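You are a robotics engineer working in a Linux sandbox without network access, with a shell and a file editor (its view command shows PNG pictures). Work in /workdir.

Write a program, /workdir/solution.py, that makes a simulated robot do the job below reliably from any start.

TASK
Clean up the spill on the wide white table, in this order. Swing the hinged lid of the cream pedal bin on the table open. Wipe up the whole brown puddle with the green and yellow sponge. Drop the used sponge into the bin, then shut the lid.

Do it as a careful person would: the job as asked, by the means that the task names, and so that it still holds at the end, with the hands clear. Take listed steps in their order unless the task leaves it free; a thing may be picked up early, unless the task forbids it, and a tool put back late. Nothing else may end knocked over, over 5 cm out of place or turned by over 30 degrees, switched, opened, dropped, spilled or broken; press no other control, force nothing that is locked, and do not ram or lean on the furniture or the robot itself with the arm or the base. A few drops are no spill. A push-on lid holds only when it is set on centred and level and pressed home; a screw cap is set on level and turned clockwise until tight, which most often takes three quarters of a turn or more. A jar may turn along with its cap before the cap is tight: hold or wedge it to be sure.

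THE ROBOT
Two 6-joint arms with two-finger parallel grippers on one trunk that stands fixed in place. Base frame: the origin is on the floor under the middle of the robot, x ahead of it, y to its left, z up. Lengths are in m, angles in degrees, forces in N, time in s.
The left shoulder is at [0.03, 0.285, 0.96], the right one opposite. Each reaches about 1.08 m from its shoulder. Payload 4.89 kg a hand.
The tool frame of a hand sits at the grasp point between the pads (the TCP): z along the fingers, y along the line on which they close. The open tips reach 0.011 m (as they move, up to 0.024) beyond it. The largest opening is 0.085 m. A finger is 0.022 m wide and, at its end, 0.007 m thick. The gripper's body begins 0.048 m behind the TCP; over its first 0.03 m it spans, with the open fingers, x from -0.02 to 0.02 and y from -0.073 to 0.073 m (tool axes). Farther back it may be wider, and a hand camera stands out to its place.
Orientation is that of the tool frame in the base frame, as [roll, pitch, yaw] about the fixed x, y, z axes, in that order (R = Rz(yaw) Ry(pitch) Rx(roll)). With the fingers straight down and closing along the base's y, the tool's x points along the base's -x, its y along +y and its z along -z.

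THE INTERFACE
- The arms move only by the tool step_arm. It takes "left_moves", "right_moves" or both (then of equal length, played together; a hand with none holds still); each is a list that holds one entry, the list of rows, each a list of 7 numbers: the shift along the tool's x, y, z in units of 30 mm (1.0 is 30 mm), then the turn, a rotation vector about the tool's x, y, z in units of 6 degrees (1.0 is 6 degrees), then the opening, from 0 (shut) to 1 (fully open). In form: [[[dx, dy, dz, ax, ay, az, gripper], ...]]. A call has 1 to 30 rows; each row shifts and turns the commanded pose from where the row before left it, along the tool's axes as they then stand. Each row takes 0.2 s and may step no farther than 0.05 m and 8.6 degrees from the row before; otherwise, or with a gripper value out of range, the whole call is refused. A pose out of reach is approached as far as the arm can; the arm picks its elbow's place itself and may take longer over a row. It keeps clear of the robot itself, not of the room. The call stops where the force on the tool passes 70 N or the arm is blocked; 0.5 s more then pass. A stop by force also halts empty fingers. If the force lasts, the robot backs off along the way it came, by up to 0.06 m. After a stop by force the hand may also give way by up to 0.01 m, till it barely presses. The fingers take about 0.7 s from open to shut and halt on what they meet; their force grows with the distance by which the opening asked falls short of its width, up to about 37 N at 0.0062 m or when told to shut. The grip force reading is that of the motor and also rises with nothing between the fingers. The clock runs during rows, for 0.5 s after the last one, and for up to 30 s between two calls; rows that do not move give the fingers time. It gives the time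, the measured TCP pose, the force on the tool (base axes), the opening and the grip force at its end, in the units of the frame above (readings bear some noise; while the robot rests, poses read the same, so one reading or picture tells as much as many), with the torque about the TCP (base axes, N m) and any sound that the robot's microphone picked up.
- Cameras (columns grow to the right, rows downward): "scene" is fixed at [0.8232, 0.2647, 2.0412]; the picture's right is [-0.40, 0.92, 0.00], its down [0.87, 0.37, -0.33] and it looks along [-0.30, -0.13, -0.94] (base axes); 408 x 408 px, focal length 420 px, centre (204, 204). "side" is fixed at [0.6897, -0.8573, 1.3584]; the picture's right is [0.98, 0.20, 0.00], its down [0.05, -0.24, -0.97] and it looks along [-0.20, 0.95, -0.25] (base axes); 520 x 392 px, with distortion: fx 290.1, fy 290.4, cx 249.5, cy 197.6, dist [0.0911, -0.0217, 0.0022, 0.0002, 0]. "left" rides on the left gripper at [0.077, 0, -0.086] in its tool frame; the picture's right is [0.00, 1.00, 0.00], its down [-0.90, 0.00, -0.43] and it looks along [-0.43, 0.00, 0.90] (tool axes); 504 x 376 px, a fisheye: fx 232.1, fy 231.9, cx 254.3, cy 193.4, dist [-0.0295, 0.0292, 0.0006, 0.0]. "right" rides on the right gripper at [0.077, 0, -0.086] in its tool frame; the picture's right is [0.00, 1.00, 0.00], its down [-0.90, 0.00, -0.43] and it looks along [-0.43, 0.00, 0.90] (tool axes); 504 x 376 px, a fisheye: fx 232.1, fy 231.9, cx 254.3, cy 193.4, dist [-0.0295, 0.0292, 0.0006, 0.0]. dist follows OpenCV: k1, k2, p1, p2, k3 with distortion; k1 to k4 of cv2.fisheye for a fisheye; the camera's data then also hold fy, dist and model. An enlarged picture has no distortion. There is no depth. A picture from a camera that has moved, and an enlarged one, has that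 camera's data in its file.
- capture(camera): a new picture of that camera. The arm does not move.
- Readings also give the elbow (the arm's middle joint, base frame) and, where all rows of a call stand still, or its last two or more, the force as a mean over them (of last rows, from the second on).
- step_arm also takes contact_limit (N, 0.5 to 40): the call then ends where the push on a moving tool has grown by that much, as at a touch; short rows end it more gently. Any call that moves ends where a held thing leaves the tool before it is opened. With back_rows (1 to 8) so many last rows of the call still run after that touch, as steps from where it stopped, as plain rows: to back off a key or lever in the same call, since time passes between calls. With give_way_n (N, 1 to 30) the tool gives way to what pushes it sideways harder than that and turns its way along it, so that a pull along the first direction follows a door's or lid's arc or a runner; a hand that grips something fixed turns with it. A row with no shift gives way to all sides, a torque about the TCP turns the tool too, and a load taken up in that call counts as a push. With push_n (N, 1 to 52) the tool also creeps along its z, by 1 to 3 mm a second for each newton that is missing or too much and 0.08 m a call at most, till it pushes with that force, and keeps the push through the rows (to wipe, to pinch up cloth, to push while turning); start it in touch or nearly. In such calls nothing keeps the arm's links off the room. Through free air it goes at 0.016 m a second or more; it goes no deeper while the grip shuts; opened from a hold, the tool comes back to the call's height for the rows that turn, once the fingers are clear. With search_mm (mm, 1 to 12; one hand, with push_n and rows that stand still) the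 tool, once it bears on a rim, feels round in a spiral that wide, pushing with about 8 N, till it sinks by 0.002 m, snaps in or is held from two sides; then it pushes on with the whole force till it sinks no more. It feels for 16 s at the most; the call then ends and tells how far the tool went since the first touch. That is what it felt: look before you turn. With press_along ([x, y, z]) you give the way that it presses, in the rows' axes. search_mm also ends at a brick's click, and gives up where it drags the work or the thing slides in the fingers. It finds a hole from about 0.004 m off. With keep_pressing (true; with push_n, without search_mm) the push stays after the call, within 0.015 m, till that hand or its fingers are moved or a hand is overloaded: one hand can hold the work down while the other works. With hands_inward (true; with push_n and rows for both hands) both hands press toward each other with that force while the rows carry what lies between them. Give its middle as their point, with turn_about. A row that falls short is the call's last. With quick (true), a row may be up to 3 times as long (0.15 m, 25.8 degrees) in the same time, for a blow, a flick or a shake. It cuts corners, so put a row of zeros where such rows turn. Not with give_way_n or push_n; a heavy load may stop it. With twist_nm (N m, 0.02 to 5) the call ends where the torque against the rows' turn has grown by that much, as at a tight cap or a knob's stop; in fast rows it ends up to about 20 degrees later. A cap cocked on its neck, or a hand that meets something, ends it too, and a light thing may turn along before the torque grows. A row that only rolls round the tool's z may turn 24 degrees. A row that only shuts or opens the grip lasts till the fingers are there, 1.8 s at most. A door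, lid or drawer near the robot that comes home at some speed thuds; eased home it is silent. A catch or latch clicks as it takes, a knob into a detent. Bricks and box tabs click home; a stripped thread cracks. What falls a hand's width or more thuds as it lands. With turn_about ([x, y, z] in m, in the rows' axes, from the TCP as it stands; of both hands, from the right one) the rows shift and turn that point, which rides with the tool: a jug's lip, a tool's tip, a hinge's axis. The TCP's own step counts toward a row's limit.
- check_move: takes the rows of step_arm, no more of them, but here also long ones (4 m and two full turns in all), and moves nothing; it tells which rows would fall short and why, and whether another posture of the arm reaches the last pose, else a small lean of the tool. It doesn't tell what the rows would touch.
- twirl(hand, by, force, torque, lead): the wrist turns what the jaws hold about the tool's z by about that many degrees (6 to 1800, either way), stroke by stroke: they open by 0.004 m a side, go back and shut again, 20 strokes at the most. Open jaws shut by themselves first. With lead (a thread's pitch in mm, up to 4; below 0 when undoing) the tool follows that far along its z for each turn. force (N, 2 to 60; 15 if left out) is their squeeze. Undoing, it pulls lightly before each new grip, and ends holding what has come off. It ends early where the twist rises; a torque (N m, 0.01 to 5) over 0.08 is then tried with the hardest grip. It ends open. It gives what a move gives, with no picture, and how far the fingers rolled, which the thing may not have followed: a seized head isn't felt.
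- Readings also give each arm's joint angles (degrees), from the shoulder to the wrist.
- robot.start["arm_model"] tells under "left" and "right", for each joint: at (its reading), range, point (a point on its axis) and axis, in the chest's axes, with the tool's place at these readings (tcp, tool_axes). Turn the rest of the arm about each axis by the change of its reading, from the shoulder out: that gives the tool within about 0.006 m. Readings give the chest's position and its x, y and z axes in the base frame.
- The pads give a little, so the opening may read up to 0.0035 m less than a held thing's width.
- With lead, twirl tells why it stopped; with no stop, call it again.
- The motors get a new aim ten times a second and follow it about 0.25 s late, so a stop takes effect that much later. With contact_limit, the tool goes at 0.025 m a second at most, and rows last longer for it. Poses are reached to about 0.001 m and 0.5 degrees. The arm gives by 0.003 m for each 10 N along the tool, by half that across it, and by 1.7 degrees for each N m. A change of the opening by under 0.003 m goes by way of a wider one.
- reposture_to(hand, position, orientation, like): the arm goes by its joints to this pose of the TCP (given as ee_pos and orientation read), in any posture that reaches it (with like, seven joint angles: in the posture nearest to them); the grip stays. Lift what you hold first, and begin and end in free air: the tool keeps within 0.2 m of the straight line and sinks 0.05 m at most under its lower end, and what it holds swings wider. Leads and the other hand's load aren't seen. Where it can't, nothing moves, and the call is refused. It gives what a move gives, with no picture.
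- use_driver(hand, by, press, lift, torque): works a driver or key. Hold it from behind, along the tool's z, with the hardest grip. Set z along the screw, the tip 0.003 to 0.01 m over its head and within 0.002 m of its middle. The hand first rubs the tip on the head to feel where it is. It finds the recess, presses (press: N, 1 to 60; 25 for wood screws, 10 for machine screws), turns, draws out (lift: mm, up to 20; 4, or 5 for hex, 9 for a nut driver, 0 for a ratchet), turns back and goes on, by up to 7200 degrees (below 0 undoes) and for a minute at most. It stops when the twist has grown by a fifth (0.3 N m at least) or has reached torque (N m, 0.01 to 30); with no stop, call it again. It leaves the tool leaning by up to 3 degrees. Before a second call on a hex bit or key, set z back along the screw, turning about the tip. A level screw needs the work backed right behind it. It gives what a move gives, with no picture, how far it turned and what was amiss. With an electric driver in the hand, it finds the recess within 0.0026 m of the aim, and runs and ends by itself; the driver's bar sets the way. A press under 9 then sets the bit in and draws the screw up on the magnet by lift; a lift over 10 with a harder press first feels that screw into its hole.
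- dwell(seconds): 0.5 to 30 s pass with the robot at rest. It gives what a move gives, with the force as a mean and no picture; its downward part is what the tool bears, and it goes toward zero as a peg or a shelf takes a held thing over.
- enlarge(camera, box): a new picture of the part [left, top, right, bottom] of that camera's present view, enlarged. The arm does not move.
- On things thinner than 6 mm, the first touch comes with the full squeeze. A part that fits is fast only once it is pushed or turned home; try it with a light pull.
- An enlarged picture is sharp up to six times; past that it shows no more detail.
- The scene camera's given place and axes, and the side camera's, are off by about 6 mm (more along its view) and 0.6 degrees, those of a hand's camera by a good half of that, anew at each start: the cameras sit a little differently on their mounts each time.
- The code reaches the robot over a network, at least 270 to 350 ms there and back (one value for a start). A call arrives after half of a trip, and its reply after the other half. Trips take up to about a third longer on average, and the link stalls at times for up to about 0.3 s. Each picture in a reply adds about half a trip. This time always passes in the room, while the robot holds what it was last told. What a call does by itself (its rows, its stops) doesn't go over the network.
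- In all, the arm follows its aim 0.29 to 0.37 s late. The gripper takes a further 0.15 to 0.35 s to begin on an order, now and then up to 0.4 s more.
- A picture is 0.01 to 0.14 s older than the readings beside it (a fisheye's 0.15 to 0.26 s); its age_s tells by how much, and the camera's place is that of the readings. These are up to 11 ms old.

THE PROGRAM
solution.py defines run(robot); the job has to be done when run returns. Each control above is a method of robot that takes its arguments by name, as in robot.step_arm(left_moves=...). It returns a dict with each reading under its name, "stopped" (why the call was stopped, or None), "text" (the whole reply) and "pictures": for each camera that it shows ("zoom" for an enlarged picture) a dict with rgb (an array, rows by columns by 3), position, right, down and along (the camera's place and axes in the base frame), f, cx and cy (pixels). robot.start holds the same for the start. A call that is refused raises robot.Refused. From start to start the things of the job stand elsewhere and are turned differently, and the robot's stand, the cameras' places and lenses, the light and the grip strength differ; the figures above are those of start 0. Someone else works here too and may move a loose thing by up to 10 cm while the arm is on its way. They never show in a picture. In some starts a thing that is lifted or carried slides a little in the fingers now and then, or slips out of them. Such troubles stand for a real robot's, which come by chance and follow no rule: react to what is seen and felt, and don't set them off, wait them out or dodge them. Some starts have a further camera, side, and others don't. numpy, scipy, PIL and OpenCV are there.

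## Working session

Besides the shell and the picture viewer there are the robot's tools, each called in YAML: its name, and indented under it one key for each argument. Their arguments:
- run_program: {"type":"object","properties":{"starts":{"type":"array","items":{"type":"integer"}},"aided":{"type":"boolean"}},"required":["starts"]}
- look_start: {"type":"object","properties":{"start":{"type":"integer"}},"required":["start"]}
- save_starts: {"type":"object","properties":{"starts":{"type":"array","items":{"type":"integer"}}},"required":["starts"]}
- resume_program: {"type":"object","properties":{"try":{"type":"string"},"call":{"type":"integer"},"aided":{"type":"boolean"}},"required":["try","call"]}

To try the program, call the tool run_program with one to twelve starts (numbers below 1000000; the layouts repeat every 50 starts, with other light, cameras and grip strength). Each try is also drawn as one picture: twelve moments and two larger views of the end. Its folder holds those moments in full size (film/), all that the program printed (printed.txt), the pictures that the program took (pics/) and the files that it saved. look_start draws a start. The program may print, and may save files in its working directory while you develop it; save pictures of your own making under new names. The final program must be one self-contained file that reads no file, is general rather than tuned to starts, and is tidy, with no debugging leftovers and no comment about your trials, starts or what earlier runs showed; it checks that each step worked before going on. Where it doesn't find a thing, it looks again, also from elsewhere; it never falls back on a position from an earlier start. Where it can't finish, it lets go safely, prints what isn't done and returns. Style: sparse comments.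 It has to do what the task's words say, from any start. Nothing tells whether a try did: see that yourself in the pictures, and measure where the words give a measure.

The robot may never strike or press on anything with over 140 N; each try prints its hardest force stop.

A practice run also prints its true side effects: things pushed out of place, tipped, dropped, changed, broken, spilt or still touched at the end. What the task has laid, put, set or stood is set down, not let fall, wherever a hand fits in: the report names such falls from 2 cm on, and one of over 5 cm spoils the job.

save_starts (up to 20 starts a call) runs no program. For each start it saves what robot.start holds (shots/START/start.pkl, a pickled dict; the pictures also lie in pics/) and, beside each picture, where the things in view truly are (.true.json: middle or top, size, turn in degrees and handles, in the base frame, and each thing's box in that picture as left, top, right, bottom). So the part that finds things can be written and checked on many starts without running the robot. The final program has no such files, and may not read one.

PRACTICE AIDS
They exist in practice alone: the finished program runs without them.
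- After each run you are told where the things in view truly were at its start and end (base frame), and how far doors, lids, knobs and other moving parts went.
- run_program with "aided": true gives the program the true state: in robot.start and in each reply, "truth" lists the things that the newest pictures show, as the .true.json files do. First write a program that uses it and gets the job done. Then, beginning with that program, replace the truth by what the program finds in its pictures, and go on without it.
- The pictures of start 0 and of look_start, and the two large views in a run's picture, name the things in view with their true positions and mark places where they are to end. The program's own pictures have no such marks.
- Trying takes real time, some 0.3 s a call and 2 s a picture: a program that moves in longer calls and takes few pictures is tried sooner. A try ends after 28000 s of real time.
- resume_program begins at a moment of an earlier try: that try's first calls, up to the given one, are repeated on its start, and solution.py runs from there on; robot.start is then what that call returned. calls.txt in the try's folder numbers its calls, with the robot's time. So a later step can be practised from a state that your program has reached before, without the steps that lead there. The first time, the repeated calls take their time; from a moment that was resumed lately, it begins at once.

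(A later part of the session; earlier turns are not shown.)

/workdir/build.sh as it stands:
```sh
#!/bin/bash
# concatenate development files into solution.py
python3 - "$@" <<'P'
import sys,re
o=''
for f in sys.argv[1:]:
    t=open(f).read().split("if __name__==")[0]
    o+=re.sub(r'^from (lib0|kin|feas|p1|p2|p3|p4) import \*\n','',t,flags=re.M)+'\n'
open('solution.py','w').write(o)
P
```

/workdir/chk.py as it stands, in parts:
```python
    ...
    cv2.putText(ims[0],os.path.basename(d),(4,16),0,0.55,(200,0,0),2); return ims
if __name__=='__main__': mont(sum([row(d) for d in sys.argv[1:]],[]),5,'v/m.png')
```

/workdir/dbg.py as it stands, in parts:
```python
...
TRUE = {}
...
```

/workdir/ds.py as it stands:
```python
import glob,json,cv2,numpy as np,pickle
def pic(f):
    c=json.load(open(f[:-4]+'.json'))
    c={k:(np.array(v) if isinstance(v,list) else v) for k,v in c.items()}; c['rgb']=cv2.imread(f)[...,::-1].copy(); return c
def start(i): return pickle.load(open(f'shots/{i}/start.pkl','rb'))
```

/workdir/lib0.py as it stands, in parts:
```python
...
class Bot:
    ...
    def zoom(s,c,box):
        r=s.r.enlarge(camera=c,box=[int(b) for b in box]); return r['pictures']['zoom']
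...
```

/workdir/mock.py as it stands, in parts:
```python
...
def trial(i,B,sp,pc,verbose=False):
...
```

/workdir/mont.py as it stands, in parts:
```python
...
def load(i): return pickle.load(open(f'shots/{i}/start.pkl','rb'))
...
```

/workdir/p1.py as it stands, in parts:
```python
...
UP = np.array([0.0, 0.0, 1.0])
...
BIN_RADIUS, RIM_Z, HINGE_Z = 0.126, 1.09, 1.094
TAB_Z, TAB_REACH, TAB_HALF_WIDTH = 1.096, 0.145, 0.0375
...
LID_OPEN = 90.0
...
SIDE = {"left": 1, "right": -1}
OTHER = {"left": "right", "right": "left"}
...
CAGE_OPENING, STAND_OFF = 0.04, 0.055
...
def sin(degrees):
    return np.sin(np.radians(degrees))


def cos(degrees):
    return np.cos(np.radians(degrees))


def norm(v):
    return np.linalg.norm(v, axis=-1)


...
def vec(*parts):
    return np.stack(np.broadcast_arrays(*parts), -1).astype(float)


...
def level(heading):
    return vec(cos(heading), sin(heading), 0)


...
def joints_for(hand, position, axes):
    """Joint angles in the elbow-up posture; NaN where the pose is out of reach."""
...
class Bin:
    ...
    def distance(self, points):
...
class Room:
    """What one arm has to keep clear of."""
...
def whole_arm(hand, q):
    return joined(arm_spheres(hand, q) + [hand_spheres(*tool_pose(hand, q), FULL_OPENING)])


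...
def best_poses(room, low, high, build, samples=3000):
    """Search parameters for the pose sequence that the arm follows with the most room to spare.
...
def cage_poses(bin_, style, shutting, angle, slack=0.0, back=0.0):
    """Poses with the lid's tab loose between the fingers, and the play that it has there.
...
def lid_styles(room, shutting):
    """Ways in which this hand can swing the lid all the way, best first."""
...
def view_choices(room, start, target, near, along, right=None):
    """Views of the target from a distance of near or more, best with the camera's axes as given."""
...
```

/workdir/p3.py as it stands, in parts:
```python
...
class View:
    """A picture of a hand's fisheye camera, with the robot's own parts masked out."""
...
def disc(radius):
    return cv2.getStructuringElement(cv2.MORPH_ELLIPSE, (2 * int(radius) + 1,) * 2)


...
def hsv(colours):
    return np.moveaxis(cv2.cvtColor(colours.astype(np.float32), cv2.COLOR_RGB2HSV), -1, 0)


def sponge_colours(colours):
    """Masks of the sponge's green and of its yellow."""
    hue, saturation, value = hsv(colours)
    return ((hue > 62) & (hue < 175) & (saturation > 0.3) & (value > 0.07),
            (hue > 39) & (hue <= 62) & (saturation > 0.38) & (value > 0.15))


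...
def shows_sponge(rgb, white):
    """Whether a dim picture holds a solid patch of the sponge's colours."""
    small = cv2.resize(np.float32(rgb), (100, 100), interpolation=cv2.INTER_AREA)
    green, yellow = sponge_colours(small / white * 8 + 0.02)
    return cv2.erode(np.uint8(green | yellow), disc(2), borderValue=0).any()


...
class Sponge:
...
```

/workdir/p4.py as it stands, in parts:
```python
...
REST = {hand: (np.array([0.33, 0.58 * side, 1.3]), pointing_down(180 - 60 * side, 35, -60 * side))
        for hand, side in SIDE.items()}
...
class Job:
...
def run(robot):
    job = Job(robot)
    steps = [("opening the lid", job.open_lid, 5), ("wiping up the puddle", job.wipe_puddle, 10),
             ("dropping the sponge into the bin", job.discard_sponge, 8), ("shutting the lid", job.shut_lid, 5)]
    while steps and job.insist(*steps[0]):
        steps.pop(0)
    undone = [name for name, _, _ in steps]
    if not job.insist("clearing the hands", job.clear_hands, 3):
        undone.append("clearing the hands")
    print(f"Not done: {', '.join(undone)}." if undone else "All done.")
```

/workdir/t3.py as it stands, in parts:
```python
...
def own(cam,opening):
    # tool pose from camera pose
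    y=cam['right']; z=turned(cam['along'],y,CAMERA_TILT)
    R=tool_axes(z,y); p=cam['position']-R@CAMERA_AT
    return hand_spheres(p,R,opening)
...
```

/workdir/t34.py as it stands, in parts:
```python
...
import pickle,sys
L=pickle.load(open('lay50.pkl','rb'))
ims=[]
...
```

View /workdir/v/m.png

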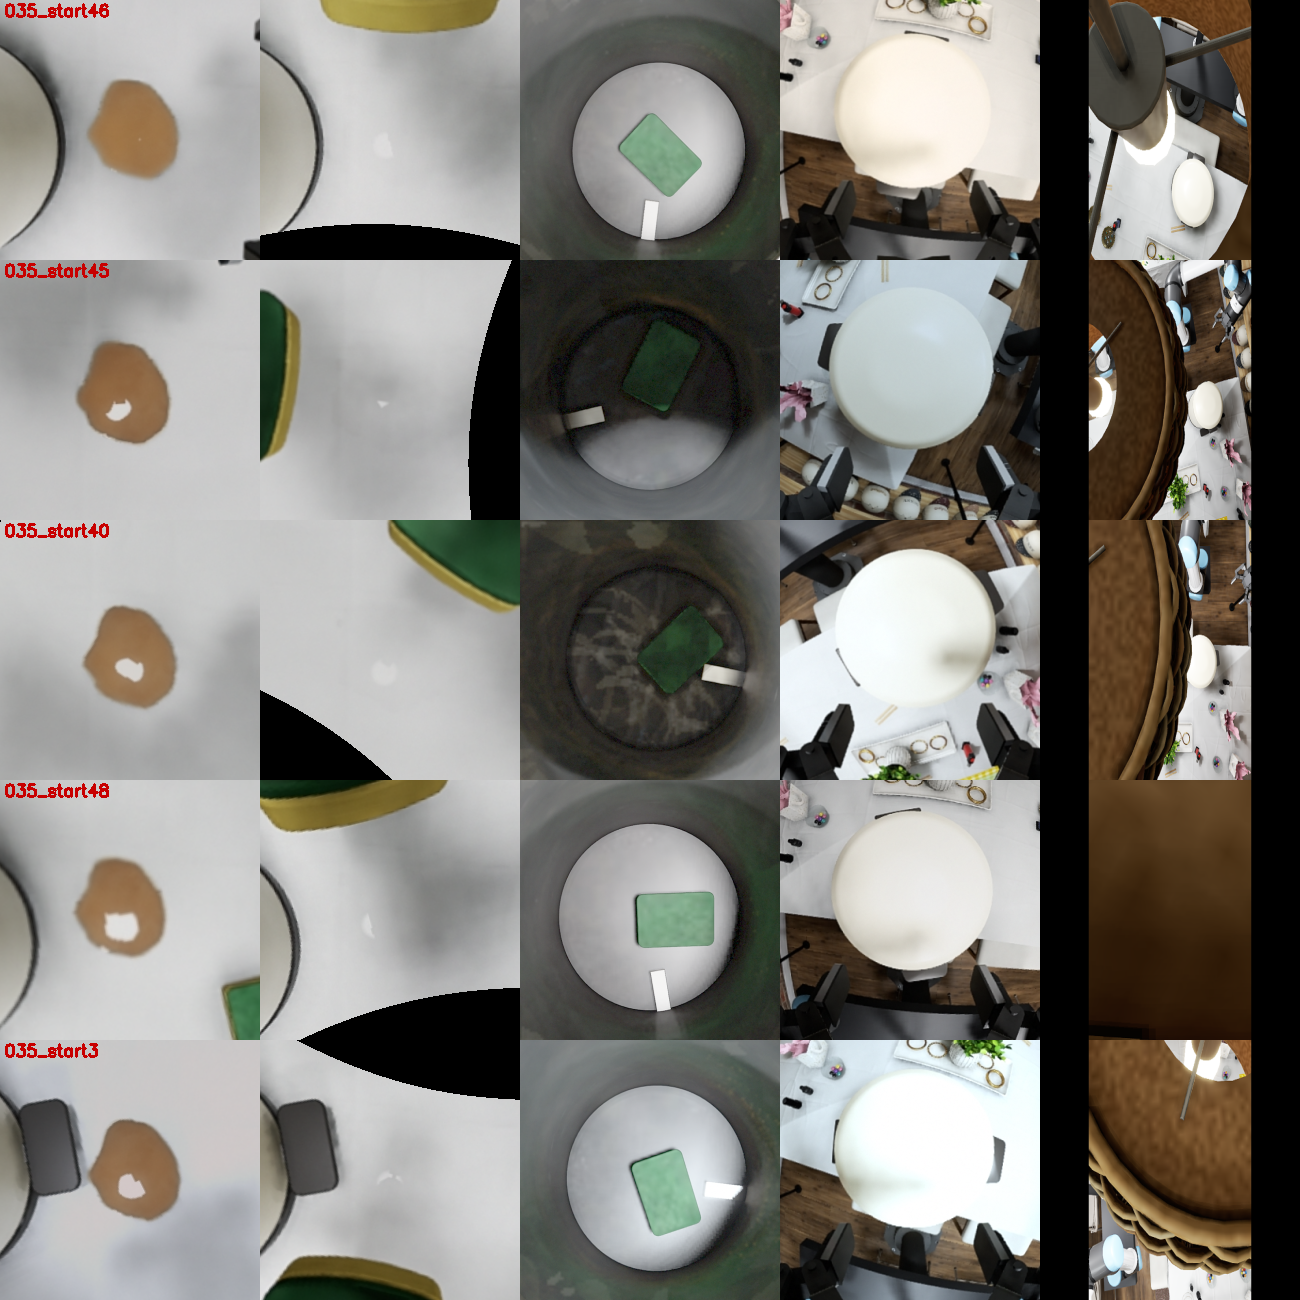

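View /workdir/runs/035_start46/film.png

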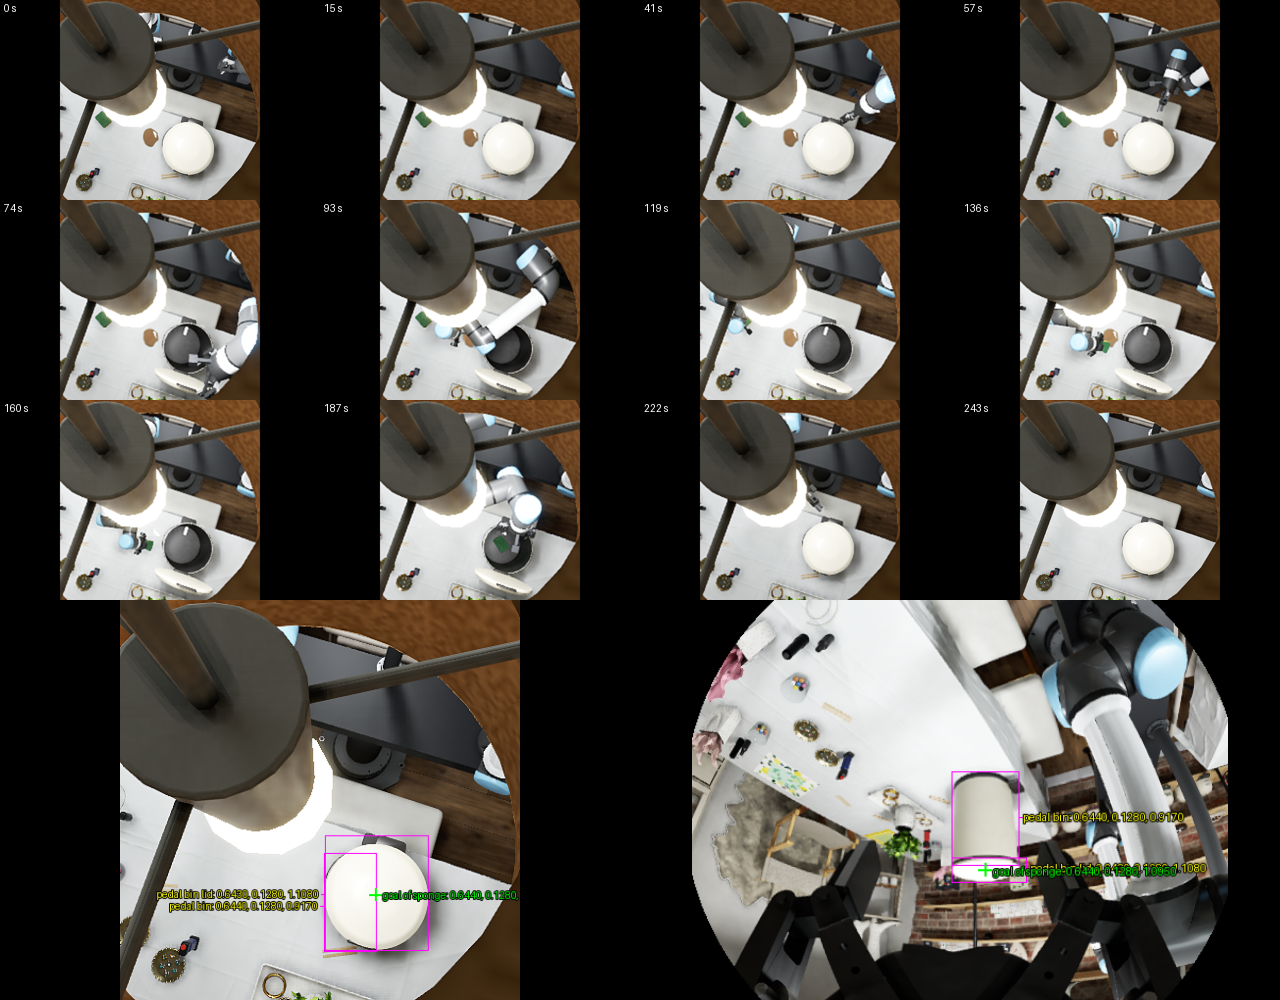

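```bash
cd /workdir; cat > t36.py <<'E'
from t3 import *
import sys,os
for d in sys.argv[1:]:
    o=os.path.basename(d)
    for f in sorted(glob.glob(d+'/pics/*zoom.png')):
        n=int(os.path.basename(f)[:3]); g=glob.glob(d+'/pics/%03d_*.png'%(n-1))[0]; cam=pic(g); v=View(cam,own(cam,0.085))
        rgb=cv2.imread(f)[...,::-1]; small=cv2.resize(np.float32(rgb),(100,100),interpolation=cv2.INTER_AREA)
        c=small/v.white*8+0.02; h,s,val=hsv(c); gr,ye=sponge_colours(c)
        er=lambda a:cv2.erode(np.float32(a),disc(2),borderValue=0).max()
        o+=' | %d mean %3.0f gsat %.2f ysat %.2f thick %.1f'%(shows_sponge(rgb,v.white),rgb.mean(),er(s*((h>62)&(h<175)&(val>.07))),er(s*((h>39)&(h<=62)&(val>.15))),cv2.distanceTransform(np.uint8(gr|ye),cv2.DIST_L2,3).max())
    print(o)
E
python3 t36.py runs/035_*; cat > t37.py <<'E'
from mock import *
import traceback
seed=int(sys.argv[1])
for k in range(seed,seed+int(sys.argv[2])):
    rng=np.random.default_rng(k)
    while True:
        c=np.array([0.585+0.21*rng.uniform()**2.2,rng.uniform(0.03,0.3)]); th=rng.uniform(-180,180); pc=np.array([rng.uniform(.64,.69),rng.uniform(-.15,0)])
        s=np.array([rng.uniform(.5,.92),rng.uniform(-.63,-.1)])
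        if 0.18<norm(pc-c)<0.235 and norm(s-pc)>0.13 and norm(s-c)>0.3 and Bin(c,th).distance(vec(*pc,0.76))>0.05: break
    print('seed',k,'gap %.3f'%norm(pc-c),'sp',s,end=' ')
    try: trial(k%40,Bin(c,th),Sponge(s,rng.uniform(-90,90),.06,.032),pc)
    except Exception: traceback.print_exc(limit=-2,file=sys.stdout)
E
export OMP_NUM_THREADS=1 OPENBLAS_NUM_THREADS=1; (python3 t37.py 1000 12 > v/a.txt &  python3 t37.py 1100 12 > v/b.txt; wait); cat v/a.txt v/b.txt | sed -E 's/ sim [0-9]+ cpu [0-9]+//; s/\(([-0-9.]+), [0-9]+, .[lr]., \([^)]*\)\)/ease \1/'
```

```text
035_start3 | 0 mean  63 gsat 0.00 ysat 0.00 thick 1.0 | 1 mean  63 gsat 0.49 ysat 0.00 thick 10.9
035_start40 | 0 mean  12 gsat 0.18 ysat 0.32 thick 1.0 | 1 mean  12 gsat 0.65 ysat 0.40 thick 10.5
035_start45 | 0 mean  17 gsat 0.00 ysat 0.00 thick 1.4 | 1 mean  15 gsat 0.62 ysat 0.00 thick 10.8
035_start46 | 0 mean  61 gsat 0.00 ysat 0.00 thick 1.0 | 1 mean  47 gsat 0.49 ysat 0.00 thick 10.9
035_start48 | 0 mean  56 gsat 0.00 ysat 0.00 thick 1.0 | 1 mean  51 gsat 0.54 ysat 0.00 thick 12.4Traceback (most recent call last):
  File "/workdir/t37.py", line 9, in <module>
    if 0.18<norm(pc-c)<0.235 and norm(s-pc)>0.13 and norm(s-c)>0.3 and Bin(c,th).distance(vec(*pc,0.76))>0.05: break
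                                                                       ~~~~~~~~~~~~~~~~~~^^^^^^^^^^^^^^^
  File "<string>", line 234, in distance
ValueError: setting an array element with a sequence. The requested array has an inhomogeneous shape after 1 dimensions. The detected shape was (5,) + inhomogeneous part.
Traceback (most recent call last):
  File "/workdir/t37.py", line 9, in <module>
    if 0.18<norm(pc-c)<0.235 and norm(s-pc)>0.13 and norm(s-c)>0.3 and Bin(c,th).distance(vec(*pc,0.76))>0.05: break
                                                                       ~~~~~~~~~~~~~~~~~~^^^^^^^^^^^^^^^
  File "<string>", line 234, in distance
ValueError: setting an array element with a sequence. The requested array has an inhomogeneous shape after 1 dimensions. The detected shape was (5,) + inhomogeneous part.
```

```bash
cd /workdir; sed -i 's/distance(vec(\*pc,0.76))>0.05/distance(vec(*pc,0.76)[None])[0]>0.05/' t37.py; sed -i 's/return cv2.erode(np.uint8(green | yellow), disc(2), borderValue=0).any()/return cv2.erode(np.uint8(green | yellow), disc(3), borderValue=0).any()/' p3.py; sed -i 's/disc(2)/disc(3)/' t36.py; python3 t36.py runs/035_*
export OMP_NUM_THREADS=1 OPENBLAS_NUM_THREADS=1; (timeout 560 python3 t37.py 1000 12 > v/a.txt &  timeout 560 python3 t37.py 1100 12 > v/b.txt; wait); cat v/a.txt v/b.txt | sed -E 's/ sim [0-9]+ cpu [0-9]+//; s/\(([-0-9.]+), [0-9]+, .[lr]., \([^)]*\)\)/ease \1/'
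```

```text
035_start3 | 0 mean  63 gsat 0.00 ysat 0.00 thick 1.0 | 1 mean  63 gsat 0.48 ysat 0.00 thick 10.9
035_start40 | 0 mean  12 gsat 0.00 ysat 0.21 thick 1.0 | 1 mean  12 gsat 0.64 ysat 0.34 thick 10.5
035_start45 | 0 mean  17 gsat 0.00 ysat 0.00 thick 1.4 | 1 mean  15 gsat 0.59 ysat 0.00 thick 10.8
035_start46 | 0 mean  61 gsat 0.00 ysat 0.00 thick 1.0 | 1 mean  47 gsat 0.48 ysat 0.00 thick 10.9
035_start48 | 0 mean  56 gsat 0.00 ysat 0.00 thick 1.0 | 1 mean  51 gsat 0.52 ysat 0.00 thick 12.4
seed 1000 gap 0.229 sp [ 0.73 -0.63] 0 [0.6  0.14] 111 lrrl [0.74] pitch [(9, 9)] slow 0.9 nopath 0 gap (0.03, 158) ease 0.47 minx 0.59 ['All done.']
seed 1001 gap 0.235 sp [ 0.58 -0.49] 1 [0.63 0.09] -50 rrrr [1.0] pitch [(6, 6)] slow 0.6 nopath 0 gap (0.03, 38) ease 0.98 minx 0.58 ['All done.']
seed 1002 gap 0.231 sp [ 0.73 -0.53] 2 [0.61 0.13] 89 lrrl [0.61] pitch [(8, 8)] slow 0.7 nopath 0 gap (0.03, 116) ease 0.34 minx 0.61 ['All done.']
seed 1003 gap 0.182 sp [ 0.78 -0.36] 3 [0.79 0.04] 170 lrrr [0.95] pitch [(15, 15)] slow 0.6 nopath 0 gap (0.03, 112) ease 0.78 minx 0.58 ['All done.']
seed 1004 gap 0.224 sp [ 0.52 -0.37] 4 [0.64 0.1 ] 117 lrrr [0.83] pitch [(11, 11)] slow 0.9 nopath 0 gap (0.03, 118) ease 0.79 minx 0.51 ['All done.']
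seed 1005 gap 0.228 sp [ 0.59 -0.53] 5 [0.61 0.12] 121 lrrr [0.87] pitch [(9, 9)] slow 1.0 nopath 0 gap (0.03, 134) ease 0.54 minx 0.57 ['All done.']
seed 1006 gap 0.233 sp [ 0.64 -0.14] 6 [0.73 0.22] -164 lrrl [0.88] pitch [(7, 7)] slow 1.0 nopath 0 gap (0.03, 27) ease 0.7 minx 0.58 ['All done.']
seed 1007 gap 0.223 sp [ 0.84 -0.33] 7 [0.59 0.13] -165 lrrr [1.0] pitch [(13, 13)] slow 0.7 nopath 0 gap (0.03, 54) ease 0.41 minx 0.59 ['All done.']
seed 1008 gap 0.216 sp [ 0.52 -0.44] 8 [0.68 0.1 ] -50 rrrr [0.98] pitch [(15, 15)] slow 0.7 nopath 0 gap (0.03, 108) ease 0.24 minx 0.52 ['All done.']
seed 1009 gap 0.188 sp [ 0.82 -0.49] 9 [0.63 0.04] -125 lrrl [1.0] pitch [(15, 15)] slow 0.9 nopath 0 gap (0.03, 29) ease 0.74 minx 0.63 ['All done.']
seed 1010 gap 0.223 sp [ 0.81 -0.41] 10 [0.59 0.17] 150 rrrr [0.97] pitch [(13, 13)] slow 0.9 nopath 0 gap (0.03, 56) ease 0.52 minx 0.57 ['All done.']
seed 1011 gap 0.223 sp [ 0.69 -0.42] 11 [0.65 0.07] -177 lrrr [1.0] pitch [(12, 12)] slow 0.8 nopath 0 gap (0.03, 46) ease 0.9 minx 0.63 ['All done.']
seed 1100 gap 0.214 sp [ 0.73 -0.47] 20 [0.59 0.09] 82 lrrl [0.64] pitch [(15, 15)] slow 0.8 nopath 0 gap (0.03, 117) ease 0.53 minx 0.59 ['All done.']
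seed 1101 gap 0.206 sp [ 0.58 -0.6 ] 21 [0.75 0.15] 44 lrrlll [0.03, 0.97] pitch [(15, 15), (0, 0)] slow 2.1 nopath 0 gap (0.03, 207) ease 0.38 minx 0.56 ['All done.']
seed 1102 gap 0.187 sp [ 0.72 -0.63] 22 [0.6  0.08] 70 lrrl [0.64] pitch [(15, 15)] slow 1.3 nopath 0 gap (0.03, 109) ease 0.36 minx 0.59 ['All done.']
seed 1103 gap 0.180 sp [ 0.66 -0.32] 23 [0.59 0.15] 158 rrrr [1.0] pitch [(15, 15)] slow 0.9 nopath 0 gap (0.03, 55) ease 0.41 minx 0.57 ['All done.']
seed 1104 gap 0.182 sp [ 0.59 -0.62] 24 [0.59 0.06] 87 lrrl [0.68] pitch [(15, 15)] slow 1.1 nopath 0 gap (0.03, 123) ease 0.66 minx 0.59 ['All done.']
seed 1105 gap 0.208 sp [ 0.68 -0.36] 25 [0.67 0.17] -8 lrrr [0.92] pitch [(15, 15)] slow 0.6 nopath 0 gap (0.026, 32) ease 0.39 minx 0.61 ['All done.']
seed 1106 gap 0.196 sp [ 0.73 -0.61] 26 [0.7  0.13] 149 lrrr [0.95] pitch [(15, 15)] slow 0.8 nopath 0 gap (0.03, 58) ease 0.78 minx 0.58 ['All done.']
seed 1107 gap 0.223 sp [ 0.81 -0.36] 27 [0.76 0.12] -8 rrrr [0.88] pitch [(12, 12)] slow 0.6 nopath 0 gap (0.027, 37) ease 0.21 minx 0.63 ['All done.']
seed 1108 gap 0.221 sp [ 0.79 -0.26] 28 [0.6  0.15] 113 lrrl [0.74] pitch [(13, 13)] slow 0.7 nopath 0 gap (0.03, 111) ease 0.43 minx 0.59 ['All done.']
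seed 1109 gap 0.209 sp [ 0.73 -0.19] 29 [0.75 0.18] 1  [] pitch [] slow 0.0 nopath 0 gap (0.054, 19) ease 0.92 minx 9.00 ['While opening the lid: the place is out of reach.', 'While opening the lid: the place is out of reach.', 'While opening the lid: the place is out of reach.', 'While opening the lid: the place is out of reach.', 'While opening the lid: the place is out of reach.', 'Not done: opening the lid, wiping up the puddle, dropping the sponge into the bin, shutting the lid.']
seed 1110 gap 0.218 sp [ 0.9  -0.54] 30 [0.63 0.18] 7 lrrl [0.88] pitch [(13, 13)] slow 0.4 nopath 0 gap (0.03, 46) ease -0.25 minx 0.59 ['All done.']
seed 1111 gap 0.224 sp [ 0.68 -0.54] 31 [0.59 0.14] -102 lrrr [1.0] pitch [(12, 12)] slow 0.8 nopath 0 gap (0.03, 30) ease 0.57 minx 0.59 ['All done.']
```

```bash
cd /workdir; cat > t38.py <<'E'
from p4 import *
import pickle,sys
np.set_printoptions(precision=2,suppress=True,linewidth=200)
def room(hand,B,op=0.04):
    return Room(hand,B,whole_arm(OTHER[hand],joints_for(OTHER[hand],*REST[OTHER[hand]])),op)
if __name__=='__main__':
  L=pickle.load(open('lay50.pkl','rb'))
  print(sorted([(round(float(c[0]),2),round(float(c[1]),2),round(th)) for c,th,*_ in L.values() if c[0]>0.66]))
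  for x in (0.68,0.72,0.76,0.80):
    for y in (0.12,0.3,0.48):
        o='%.2f %.2f '%(x,y)
        for th in (-60,-30,0,30,60):
            B=Bin(np.array([x,y]),th); front=level(th); r=[]
            for sh in (False,True):
                r.append(max([c[0][0] for h in SIDE if (c:=lid_styles(room(h,B),sh))],default=-9))
            sight = vec(*B.centre, TAB_Z) + BIN_RADIUS * front, 0.2, -cos(28) * UP - sin(28) * front
            v=max([c[0][0] for h in SIDE if (c:=view_choices(room(h,replace(B,doubt=.02),.085),joints_for(h,*REST[h]),*sight))],default=-9)
            o+=' | %5.2f %5.2f v%5.2f'%(*r,v)
        print(o,flush=True)
E
python3 t38.py
```

```text
[(0.68, 0.2, 82), (0.69, 0.3, -95), (0.69, 0.35, 177), (0.71, 0.3, 92), (0.78, 0.38, -89)]
0.68 0.12  |  0.98  0.98 v 0.82 |  0.50  0.40 v 0.27 |  0.38  0.38 v 0.15 |  0.54  0.55 v 0.49 |  0.69  0.67 v 0.87
0.68 0.30  |  0.81  0.60 v 0.67 |  0.70  0.61 v 0.39 |  0.44  0.43 v 0.34 |  0.64  0.66 v 0.53 |  0.87  0.87 v 0.88
0.68 0.48  |  0.29  0.33 v 0.85 |  0.05  0.05 v 0.58 | -0.08 -0.08 v 0.40 |  0.40  0.41 v 0.45 |  0.34  0.33 v 0.72
0.72 0.12  |  0.99  0.97 v 0.72 |  0.58  0.40 v 0.15 |  0.33  0.32 v 0.04 |  0.43  0.43 v 0.37 |  0.71  0.63 v 0.83
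0.72 0.30  |  0.50  0.33 v 0.55 |  0.69  0.59 v 0.25 | -9.00 -9.00 v 0.19 |  0.50  0.50 v 0.39 |  0.71  0.69 v 0.78
0.72 0.48  |  0.33  0.33 v 0.83 |  0.05  0.03 v 0.44 | -9.00 -9.00 v 0.26 |  0.35  0.37 v 0.33 |  0.31  0.31 v 0.62
0.76 0.12  |  0.98  0.99 v 0.60 |  0.57  0.40 v 0.03 | -9.00 -9.00 v-0.12 |  0.36  0.37 v 0.23 |  0.73  0.66 v 0.68
0.76 0.30  |  0.07  0.07 v 0.44 |  0.66  0.51 v 0.10 | -9.00 -9.00 v 0.04 |  0.40  0.40 v 0.27 |  0.57  0.56 v 0.64
0.76 0.48  |  0.35  0.35 v 0.69 | -0.02 -0.02 v 0.30 | -9.00 -9.00 v 0.09 |  0.30  0.30 v 0.14 |  0.28  0.28 v 0.50
Still running in the background as job /tmp/bash_jobs.1000/d2e9d621c8bb (pid 5595).
```

```bash
cd /workdir; kill -- -$(cat /tmp/bash_jobs.1000/d2e9d621c8bb/pid); cat > t39.py <<'E'
from t38 import *
import time
def styles(room, shutting, lo, hi):
    angle = np.array([0, 0, *np.linspace(0, LID_OPEN, 10), LID_OPEN])
    slack = np.array([0.5, 0.5] + [0] * 10 + [0.5])
    back = np.array([STAND_OFF] + [0] * 11 + [STAND_OFF])
    def build(style):
        position, axes, play = cage_poses(room.bin, style, shutting, angle, slack, back)
        twist = abs(style[:, 1] - style[:, 0]) / 2 + abs(style[:, 2:4]).sum(1) + 1.5 * abs(style[:, 4])
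        return position, axes, (play.min(1) - 0.012) / 0.012, twist / 250
    swinging = replace(room, bin=replace(room.bin, angle=angle), opening=CAGE_OPENING, fingers=False)
    return best_poses(swinging, lo, hi, build)
L=pickle.load(open('lay50.pkl','rb'))
print(sorted([(round(th),round(float(c[0]),3),round(float(c[1]),2)) for c,th,*_ in L.values() if abs(th)<65]))
for x,y,th in ((.72,.3,0),(.72,.48,0),(.76,.12,0),(.76,.3,0),(.76,.48,0),(.75,.18,1),(.79,.3,-12),(.79,.3,12)):
    B=Bin(np.array([x,y]),th); o=f'{x} {y} {th} '
    for h in SIDE:
        c=styles(room(h,B),False,[-110,-110,0,-50,-30,-1],[110,110,35,35,30,1])
        o+=' | '+h+(' %.2f %s'%(c[0][0],c[0][1].round()) if c else ' -')
    print(o,flush=True)
E
python3 t39.py
```

```text
[(-49, 0.622, 0.16), (-31, 0.626, 0.27), (5, 0.625, 0.48), (8, 0.611, 0.33), (16, 0.599, 0.24), (17, 0.633, 0.22), (34, 0.619, 0.21), (40, 0.621, 0.24), (42, 0.612, 0.34), (59, 0.607, 0.25), (62, 0.623, 0.17)]
0.72 0.3 0  | left 0.30 [-93. -71.  26.   2.   2.   1.] | right -
0.72 0.48 0  | left -0.15 [-102.  -93.   21.   27.    0.    1.] | right -
0.76 0.12 0  | left 0.12 [-91. -68.  20.  18.  -0.   0.] | right 0.15 [96. 95. 23. 12. 11. -1.]
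0.76 0.3 0  | left 0.09 [-96. -67.  20.  19.  -3.   0.] | right -
0.76 0.48 0  | left - | right -
0.75 0.18 1  | left 0.28 [-90. -59.  27.   7.  -0.   0.] | right 0.03 [99. 97. 16.  7.  4. -0.]
0.79 0.3 -12  | left - | right -
0.79 0.3 12  | left 0.24 [-90. -60.  25.  12.  -3.   1.] | right -
```

```bash
cd /workdir; sed -i 's/if undone else "All done.")/if undone else "Finished.")/' p4.py; cat > e13.py <<'E'
QUIET = ('grasp', 'drop', 'darkness', 'seen', 'swung', 'lid', 'puddle')
_pick = Job.pick_sponge
def _pick2(self, sponge, purpose, hand=None, pitch=0.0):
    if not TRUE.get('picked'):
        TRUE['picked'] = True
        return _pick(self, sponge, lambda room: [(1, None)], 'right', 0.0)
    return _pick(self, sponge, purpose, hand, pitch)
Job.pick_sponge = _pick2
E
./build.sh p1.py p2.py p3.py dbg.py p4.py e13.py
```

```text
(no output)
```

run_program:
  starts: [146]
  aided: true

```text
start 146: the program ran to its end; ended at 272 s after 84 calls; force stops 0; side effects: none; picture: runs/036_start146/film.png
truly, at the start (base frame, m): pedal bin lid middle [0.643, 0.128, 1.108], turned to -0.0 degrees (shut 0.0, open 94.0); sponge middle [0.645, -0.405, 0.761]; pedal bin middle [0.644, 0.128, 0.917], turned -90.0 degrees
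truly, at the end (base frame, m): pedal bin lid middle [0.643, 0.128, 1.108], turned to -0.0 degrees (shut 0.0, open 94.0); sponge middle [0.629, 0.111, 0.785]; pedal bin middle [0.644, 0.128, 0.917], turned -91.0 degrees
truly, parts that move: pedal bin lid turns from 0 (shut) to 94 (open) degrees: -0 at the start, -0 to 90.3 on the way, -0 at the end; pedal turns from 0 (shut) to 6 (open) degrees: -0 at the start, -0 to -0 on the way, -0 at the end; ultraviolet torch button slides from 0 (shut) to 2 (open) mm: -0 at the start, -0 to -0 on the way, -0 at the end; jet lighter trigger slides from 0 (shut) to 2 (open) mm: -0 at the start, -0 to -0 on the way, -0 at the end
44 mean [1.4 1. ] -0.1 0.0 0.73
123 held 5.8 0.0435 0.0 -0.09999999999999999
131 touch True [ 0.615 -0.42   0.783]
While wiping up the puddle: the place is out of reach.
156 held 5.3 0.0435 15.0 15.023653886626112
166 touch True [ 0.717 -0.102  0.781]
185 wiped True 79 [ 0.717 -0.101  0.779] 6.8
192 wet 0
202     #66 heard: thud, thud
202     #66 TRUE sponge [0.648 0.131 1.087] [0.629 0.111 0.785]
Finished.
```

```bash
cd /workdir; export OMP_NUM_THREADS=1 OPENBLAS_NUM_THREADS=1; (python3 mock.py "range(0,25)" > v/a.txt &  python3 mock.py "range(25,50)" > v/b.txt; wait); cat v/a.txt v/b.txt | sed -E 's/ sim [0-9]+ cpu [0-9]+//; s/\(([-0-9.]+), [0-9]+, .[lr]., \([^)]*\)\)/ease \1/; s/\[0\.[0-9 ]+0\.[0-9 ]+\] //; s/slow [0-9.]+ //; s/pitch //; s/\(([0-9.]+), [0-9]+\) ease/\1 ease/; s/..Finished...$/ok/'
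```

```text
Still running in the background as job /tmp/bash_jobs.1000/2356d02c05f8 (pid 5679).
```

```bash
cat /tmp/bash_jobs.1000/2356d02c05f8/stdout /tmp/bash_jobs.1000/2356d02c05f8/stderr
```

```text
0 111 lrrl [0.72] [(1, 1)] nopath 0 gap 0.03 ease 0.4 minx 0.55 ok
1 -91 rrrr [0.97] [(0, 0)] nopath 0 gap 0.03 ease 0.91 minx 0.62 ok
2 118 lrrl [0.7] [(0, 0)] nopath 0 gap 0.03 ease 0.34 minx 0.55 ok
3 -79 rrrr [0.94] [(5, 5)] nopath 0 gap 0.03 ease 0.78 minx 0.55 ok
4 -157 lrrl [0.81] [(0, 0)] nopath 0 gap 0.03 ease 0.71 minx 0.63 ok
5 -74 lrrl [0.85] [(0, 0)] nopath 0 gap 0.024 ease 0.53 minx 0.52 ok
6 82 lrrl [0.33] [(0, 0)] nopath 0 gap 0.03 ease 0.33 minx 0.62 ok
7 82 lrrl [0.36] [(0, 0)] nopath 0 gap 0.03 ease 0.41 minx 0.59 ok
8 -88 lrrl [0.72] [(0, 0)] nopath 0 gap 0.029 ease 0.24 minx 0.61 ok
9 90 lrrlll [-0.03, 1.0] [(0, 0), (0, 0)] nopath 0 gap 0.03 ease 0.61 minx 0.61 ok
10 148 rrrr [0.97] [(3, 3)] nopath 0 gap 0.03 ease 0.52 minx 0.57 ok
11 -72 lrrl [0.76] [(0, 0)] nopath 0 gap 0.024 ease 0.62 minx 0.63 ok
12 -82 rrrr [0.95] [(0, 0)] nopath 0 gap 0.03 ease 0.87 minx 0.63 ok
13 -87 lrrl [0.93] [(0, 0)] nopath 0 gap 0.028 ease 0.44 minx 0.61 ok
14 -131 lrrl [0.96] [(0, 0)] nopath 0 gap 0.03 ease 0.99 minx 0.62 ok
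15 8 lrrl [0.87] [(0, 0)] nopath 0 gap 0.03 ease 0.45 minx 0.61 ok
16 -31 rrrr [0.93] [(0, 0)] nopath 0 gap 0.03 ease 0.84 minx 0.62 ok
17 -78 rrrl [0.91] [(0, 0)] nopath 0 gap 0.029 ease 0.53 minx 0.54 ok
18 -89 lrrl [0.83] [(0, 0)] nopath 0 gap 0.03 ease 0.92 minx 0.62 ok
19 42 lrrl [0.36] [(0, 0)] nopath 0 gap 0.029 ease 0.32 minx 0.61 ok
20 94 lrrl [0.59] [(0, 0)] nopath 0 gap 0.03 ease 0.53 minx 0.56 ok
21 92 lrrl [0.27] [(0, 0)] nopath 0 gap 0.03 ease 0.38 minx 0.59 ok
22 -78 lrrl [0.74] [(0, 0)] nopath 0 gap 0.03 ease 0.36 minx 0.63 ok
23 -105 lrrl [0.77] [(0, 0)] nopath 0 gap 0.03 ease 0.41 minx 0.55 ok
24 -49 rrrr [0.98] [(0, 0)] nopath 0 gap 0.03 ease 0.83 minx 0.50 ok
25 16 lrrl [0.85] [(0, 0)] nopath 0 gap 0.03 ease 0.41 minx 0.60 ok
26 40 lrrl [0.41] [(0, 0)] nopath 0 gap 0.03 ease 0.79 minx 0.63 ok
27 -84 rrrr [1.0] [(4, 4)] nopath 0 gap 0.03 ease 0.8 minx 0.61 ok
28 -123 lrrl [0.81] [(0, 0)] nopath 0 gap 0.03 ease 0.65 minx 0.60 ok
29 163 rrrr [0.96] [(0, 0)] nopath 0 gap 0.03 ease 0.92 minx 0.59 ok
30 177 lrrl [0.68] [(0, 0)] nopath 0 gap 0.03 ease -0.25 minx 0.61 ok
31 -95 lrrl [0.85] [(0, 0)] nopath 0 gap 0.03 ease 0.57 minx 0.60 ok
32 -89 lrrl [0.23] [(0, 0)] nopath 0 gap 0.03 ease 0.63 minx 0.59 ok
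33 59 lrrlll [0.06, 0.99] [(0, 0), (0, 0)] nopath 0 gap 0.03 ease 0.17 minx 0.57 ok
34 87 lrrlll [-0.52, 1.0] [(0, 0), (0, 0)] nopath 0 gap 0.028 ease 0.56 minx 0.60 ok
35 -107 lrrl [0.96] [(0, 0)] nopath 0 gap 0.03 ease 0.73 minx 0.51 ok
36 -104 lrrl [0.98] [(0, 0)] nopath 0 gap 0.03 ease 0.69 minx 0.58 ok
37 -171 lrrl [0.74] [(0, 1)] nopath 0 gap 0.03 ease 0.2 minx 0.64 ok
38 62 lrrl [0.34] [(0, 0)] nopath 0 gap 0.03 ease 0.6 minx 0.61 ok
39 34 lrrl [0.6] [(0, 0)] nopath 0 gap 0.03 ease 0.57 minx 0.61 ok
40 97 lrrlll [0.18, 1.0] [(0, 0), (0, 0)] nopath 0 gap 0.03 ease 0.84 minx 0.60 ok
41 -102 lrrl [0.89] [(0, 0)] nopath 0 gap 0.03 ease 0.68 minx 0.61 ok
42 -75 llll [0.78] [(0, 0)] nopath 0 gap 0.024 ease 0.5 minx 0.54 ok
43 17 lrrl [0.81] [(0, 0)] nopath 0 gap 0.03 ease 0.77 minx 0.63 ok
44 105 lrrl [0.5] [(0, 0)] nopath 0 gap 0.029 ease 0.59 minx 0.54 ok
45 5 lrrlll [0.12, 0.88] [(0, 0), (0, 0)] nopath 0 gap 0.026 ease 0.51 minx 0.61 ok
46 180 lrrr [0.99] [(15, 15)] nopath 0 gap 0.03 ease 0.92 minx 0.61 ok
47 96 lrrl [0.54] [(0, 0)] nopath 0 gap 0.03 ease 0.59 minx 0.58 ok
48 -164 lrrr [1.0] [(11, 11)] nopath 0 gap 0.03 ease 0.96 minx 0.53 ok
49 -106 lrrl [0.8] [(0, 0)] nopath 0 gap 0.03 ease -0.05 minx 0.61 ok
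```

```bash
cd /workdir; grep -E "^(30|49) " v/b.txt; export OMP_NUM_THREADS=1 OPENBLAS_NUM_THREADS=1; (python3 mock.py "[30]" v > v/a2.txt & python3 mock.py "[49]" v > v/b2.txt; wait); cat v/a2.txt v/b2.txt | cut -c1-160
```

```text
30 [0.692 0.351] 177 lrrl [0.68] pitch [(0, 0)] sim 174 cpu 40 slow 1.0 nopath 0 gap (0.03, 28) (-0.25, 1, 'r', (28, 24, 6, 29, 89, 25)) minx 0.61 ['Finished.']
49 [0.655 0.348] -106 lrrl [0.8] pitch [(0, 0)] sim 174 cpu 35 slow 0.8 nopath 0 gap (0.03, 48) (-0.05, 1, 'r', (28, 22, 11, 31, 89, 25)) minx 0.61 ['Finished.']
30 [0.692 0.351] 177 lrrl [0.68] pitch [(0, 0)] sim 174 cpu 34 slow 0.9 nopath 0 gap (0.03, 28) (-0.25, 1, 'r', (28, 24, 6, 29, 89, 25)) minx 0.61 ['Finished.']
    darkness 0.0 14
    lid left [-27.871 -28.871   8.379 -35.778  -1.867  -0.927] 23
    swung 0 40
    darkness 1.0 48
    puddle [ 0.664 -0.028] 565 [ 0.664 -0.028] 565 51
    grasp right [237.381   0.     19.605] [ 0.831 -0.128] -123 0.06 51
    seen (array([ 0.831, -0.128]), -123, 0.06) 67
    seen (array([ 0.831, -0.128]), -123, 0.06) 69
    held 6 0.041999999999999996 0.0 0.0 77
    touch True [ 0.706 -0.06   0.78 ] 84
    wiped True 73 [ 0.706 -0.06   0.78 ] 6 101
    wet 0 104
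    drop right [   0.    -186.766    0.028 -270.      62.297   89.364] 0.6778722125699397 104
    darkness 1.0 128
    lid left [-26.471 -44.629   9.47  -27.377  -0.855  -0.507] 128
    swung 0 154
    darkness 0.0 164
49 [0.655 0.348] -106 lrrl [0.8] pitch [(0, 0)] sim 174 cpu 36 slow 0.8 nopath 0 gap (0.03, 48) (-0.05, 1, 'r', (28, 22, 11, 31, 89, 25)) minx 0.61 ['Finished.'
    darkness 0.0 14
    lid left [67.72  65.462  4.552  0.079  0.165 -0.569] 23
    swung 0 40
    darkness 1.0 48
    puddle [ 0.66  -0.079] 565 [ 0.66  -0.079] 565 52
    grasp right [-180.       0.     -97.516] [ 0.638 -0.442] 180 0.06 52
    seen (array([ 0.638, -0.442]), 180, 0.06) 66
    seen (array([ 0.638, -0.442]), 180, 0.06) 68
    held 6 0.041999999999999996 0.0 -0.0 76
    touch True [ 0.679 -0.13   0.78 ] 84
    wiped True 61 [ 0.679 -0.13   0.78 ] 6 98
    wet 0 101
    drop right [  0.001 180.984   0.007  82.059  44.671  83.569] 0.8014526098659152 101
    darkness 1.0 125
    lid left [69.26  63.295  2.798 -0.691 -1.327 -0.901] 125
    swung 0 154
    darkness 0.0 164
```

```bash
cd /workdir; ./final.sh; cp solution.py v/solution_candidate2.py; ls runs | sed -E 's/.*start//' | sort -n | uniq | tr '\n' ' '; diff v/solution_candidate1.py solution.py | grep '^>' | cut -c1-130
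```

```text
1362 solution.py
used once: ['run']
0 1 2 3 4 5 6 7 8 9 10 11 12 13 14 15 16 17 18 20 21 23 25 26 27 28 29 30 31 32 33 34 35 36 37 38 39 40 41 42 43 44 45 46 47 48 49 60 101 102 106 107 111 112 113 116 135 146 523 1003 1017 1508 2010 2021 2518 3024 3027 3533 4030 5032 6038 7000 7109 7215 7334 7437 7532 7606 7721 70019 80022 90012 > WALL_PITCH = 15.0  # lean of the hand that keeps the wrist off the bin when wiping along its wall
> def pitched(yaw, pitch):
>     """Tool axes with the fingers leaning away from the camera's side."""
>     return pointing_down(yaw, pitch, np.add(yaw, 180))
> 
> 
>     pitch: float = 0.0  # of the hand when the sponge lies flat
> def centred_on(points, axes):
>     """Tool positions at the height of the points, with the pads' middle right under them."""
>     return points - 0.015 * axes[..., 2] * [1, 1, 0]
> 
> 
>     return centred_on(vec(*sponge.centre, z), axes), axes
>         askew = norm(axes[:, 0, :, 2] - pitched(choice[:, 0], room.pitch)[..., 2])
>         return position, axes, 1, 5 * askew + outward
>         path, axes = sweep(spots, yaw, width), pitched(yaw, room.pitch)
>         footprint = path[:, None] + (outline * [SPONGE_LENGTH, width, 0]) @ pointing_down(yaw).T
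>         path = centred_on(path + col(excess) * level(bearing(path - vec(*room.bin.centre, 0))), axes)
>     yaws = np.arange(0, 360, 20)
> 
>     def ease_at(place, room):
>         q = joints_for(room.hand, vec(*place, np.array([[GRASP_Z], [HOVER_Z]])), pitched(yaws, room.pitch))
>         return replace(room, work_spots=(place,)).ease(q).min(0)
> 
>         ease = ease_at(place, giver)
>         if taker:
>             either_way = ease_at(place, taker)
>             ease = np.minimum(ease, np.maximum(either_way, np.roll(either_way, len(yaws) // 2)))
>             best, best_score = (place, pitched(yaws[ease.argmax()], giver.pitch)), score
> def box_in_mouth(view, bin_):
>     """The largest square of the picture that lies inside the bin's mouth: left, top, right, bottom."""
>     rim = view.pixel(vec(*bin_.centre, 0) + ring(0.108, RIM_Z))
>     middle = rim.mean(0)
>     half = abs(rim - middle).max(1).min()
>     return [int(round(edge)) for edge in (*(middle - half), *(middle + half))]
> 
> 
> def shows_sponge(rgb, white):
>     """Whether a dim picture holds a solid patch of the sponge's colours."""
>     small = cv2.resize(np.float32(rgb), (100, 100), interpolation=cv2.INTER_AREA)
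>     green, yellow = sponge_colours(small / white * 8 + 0.02)
>     return cv2.erode(np.uint8(green | yellow), disc(3), borderValue=0).any()
>         self.sponge_width, self.pitch = SPONGE_WIDTH, 0.0
>         room = Room(hand, self.bin, resting, self.arms.opening[hand])
>         return replace(room, sponge=True, pitch=self.pitch) if hand == self.holder else room
>         """Look down on the bin and note whether its lid is open; gives the hand and its view."""
>         hand, view = self.look(vec(*self.bin.centre, RIM_Z), 0.28)
>         return hand, view
>         views.append(self.look_into_bin()[1])
>         """Look at an enlarged picture, which is exposed for the bin's dim inside."""
>         hand, view = self.look_into_bin()
>         zoom = self.arms.robot.enlarge(camera=hand, box=box_in_mouth(view, self.bin))["pictures"]["zoom"]
>         return shows_sponge(zoom["rgb"], view.white)
>     def pick_sponge(self, sponge, purpose, hand=None, pitch=0.0):
>         """Take the sponge, at about that pitch, with a hand that also has a plan for its purpose."""
>             room = replace(room, pitch=pitch)
>         self.pitch = -np.degrees(np.arcsin(self.arms.aim[hand][1][2, 0]))
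>             pitch = WALL_PITCH * ramp(norm(spots - self.bin.centre).min() - BIN_RADIUS, 0.07, 0.04)
>             self.pick_sponge(self.seek_sponge(), plan, pitch=pitch)
>         try:
>             hand, ((path, axes), *_) = self.choose_hand(plan, self.holder)
>         except NoWay:
>             self.lay_sponge_down()  # to take it anew at a better pitch
>             raise
>         finished = self.arms.follow(hand, [(point, axes) for point in path[1:]],
>                                     push_n=WIPE_FORCE, press_along=(-UP @ axes).tolist())
>     print(f"Not done: {', '.join(undone)}." if undone else "Finished.")
```

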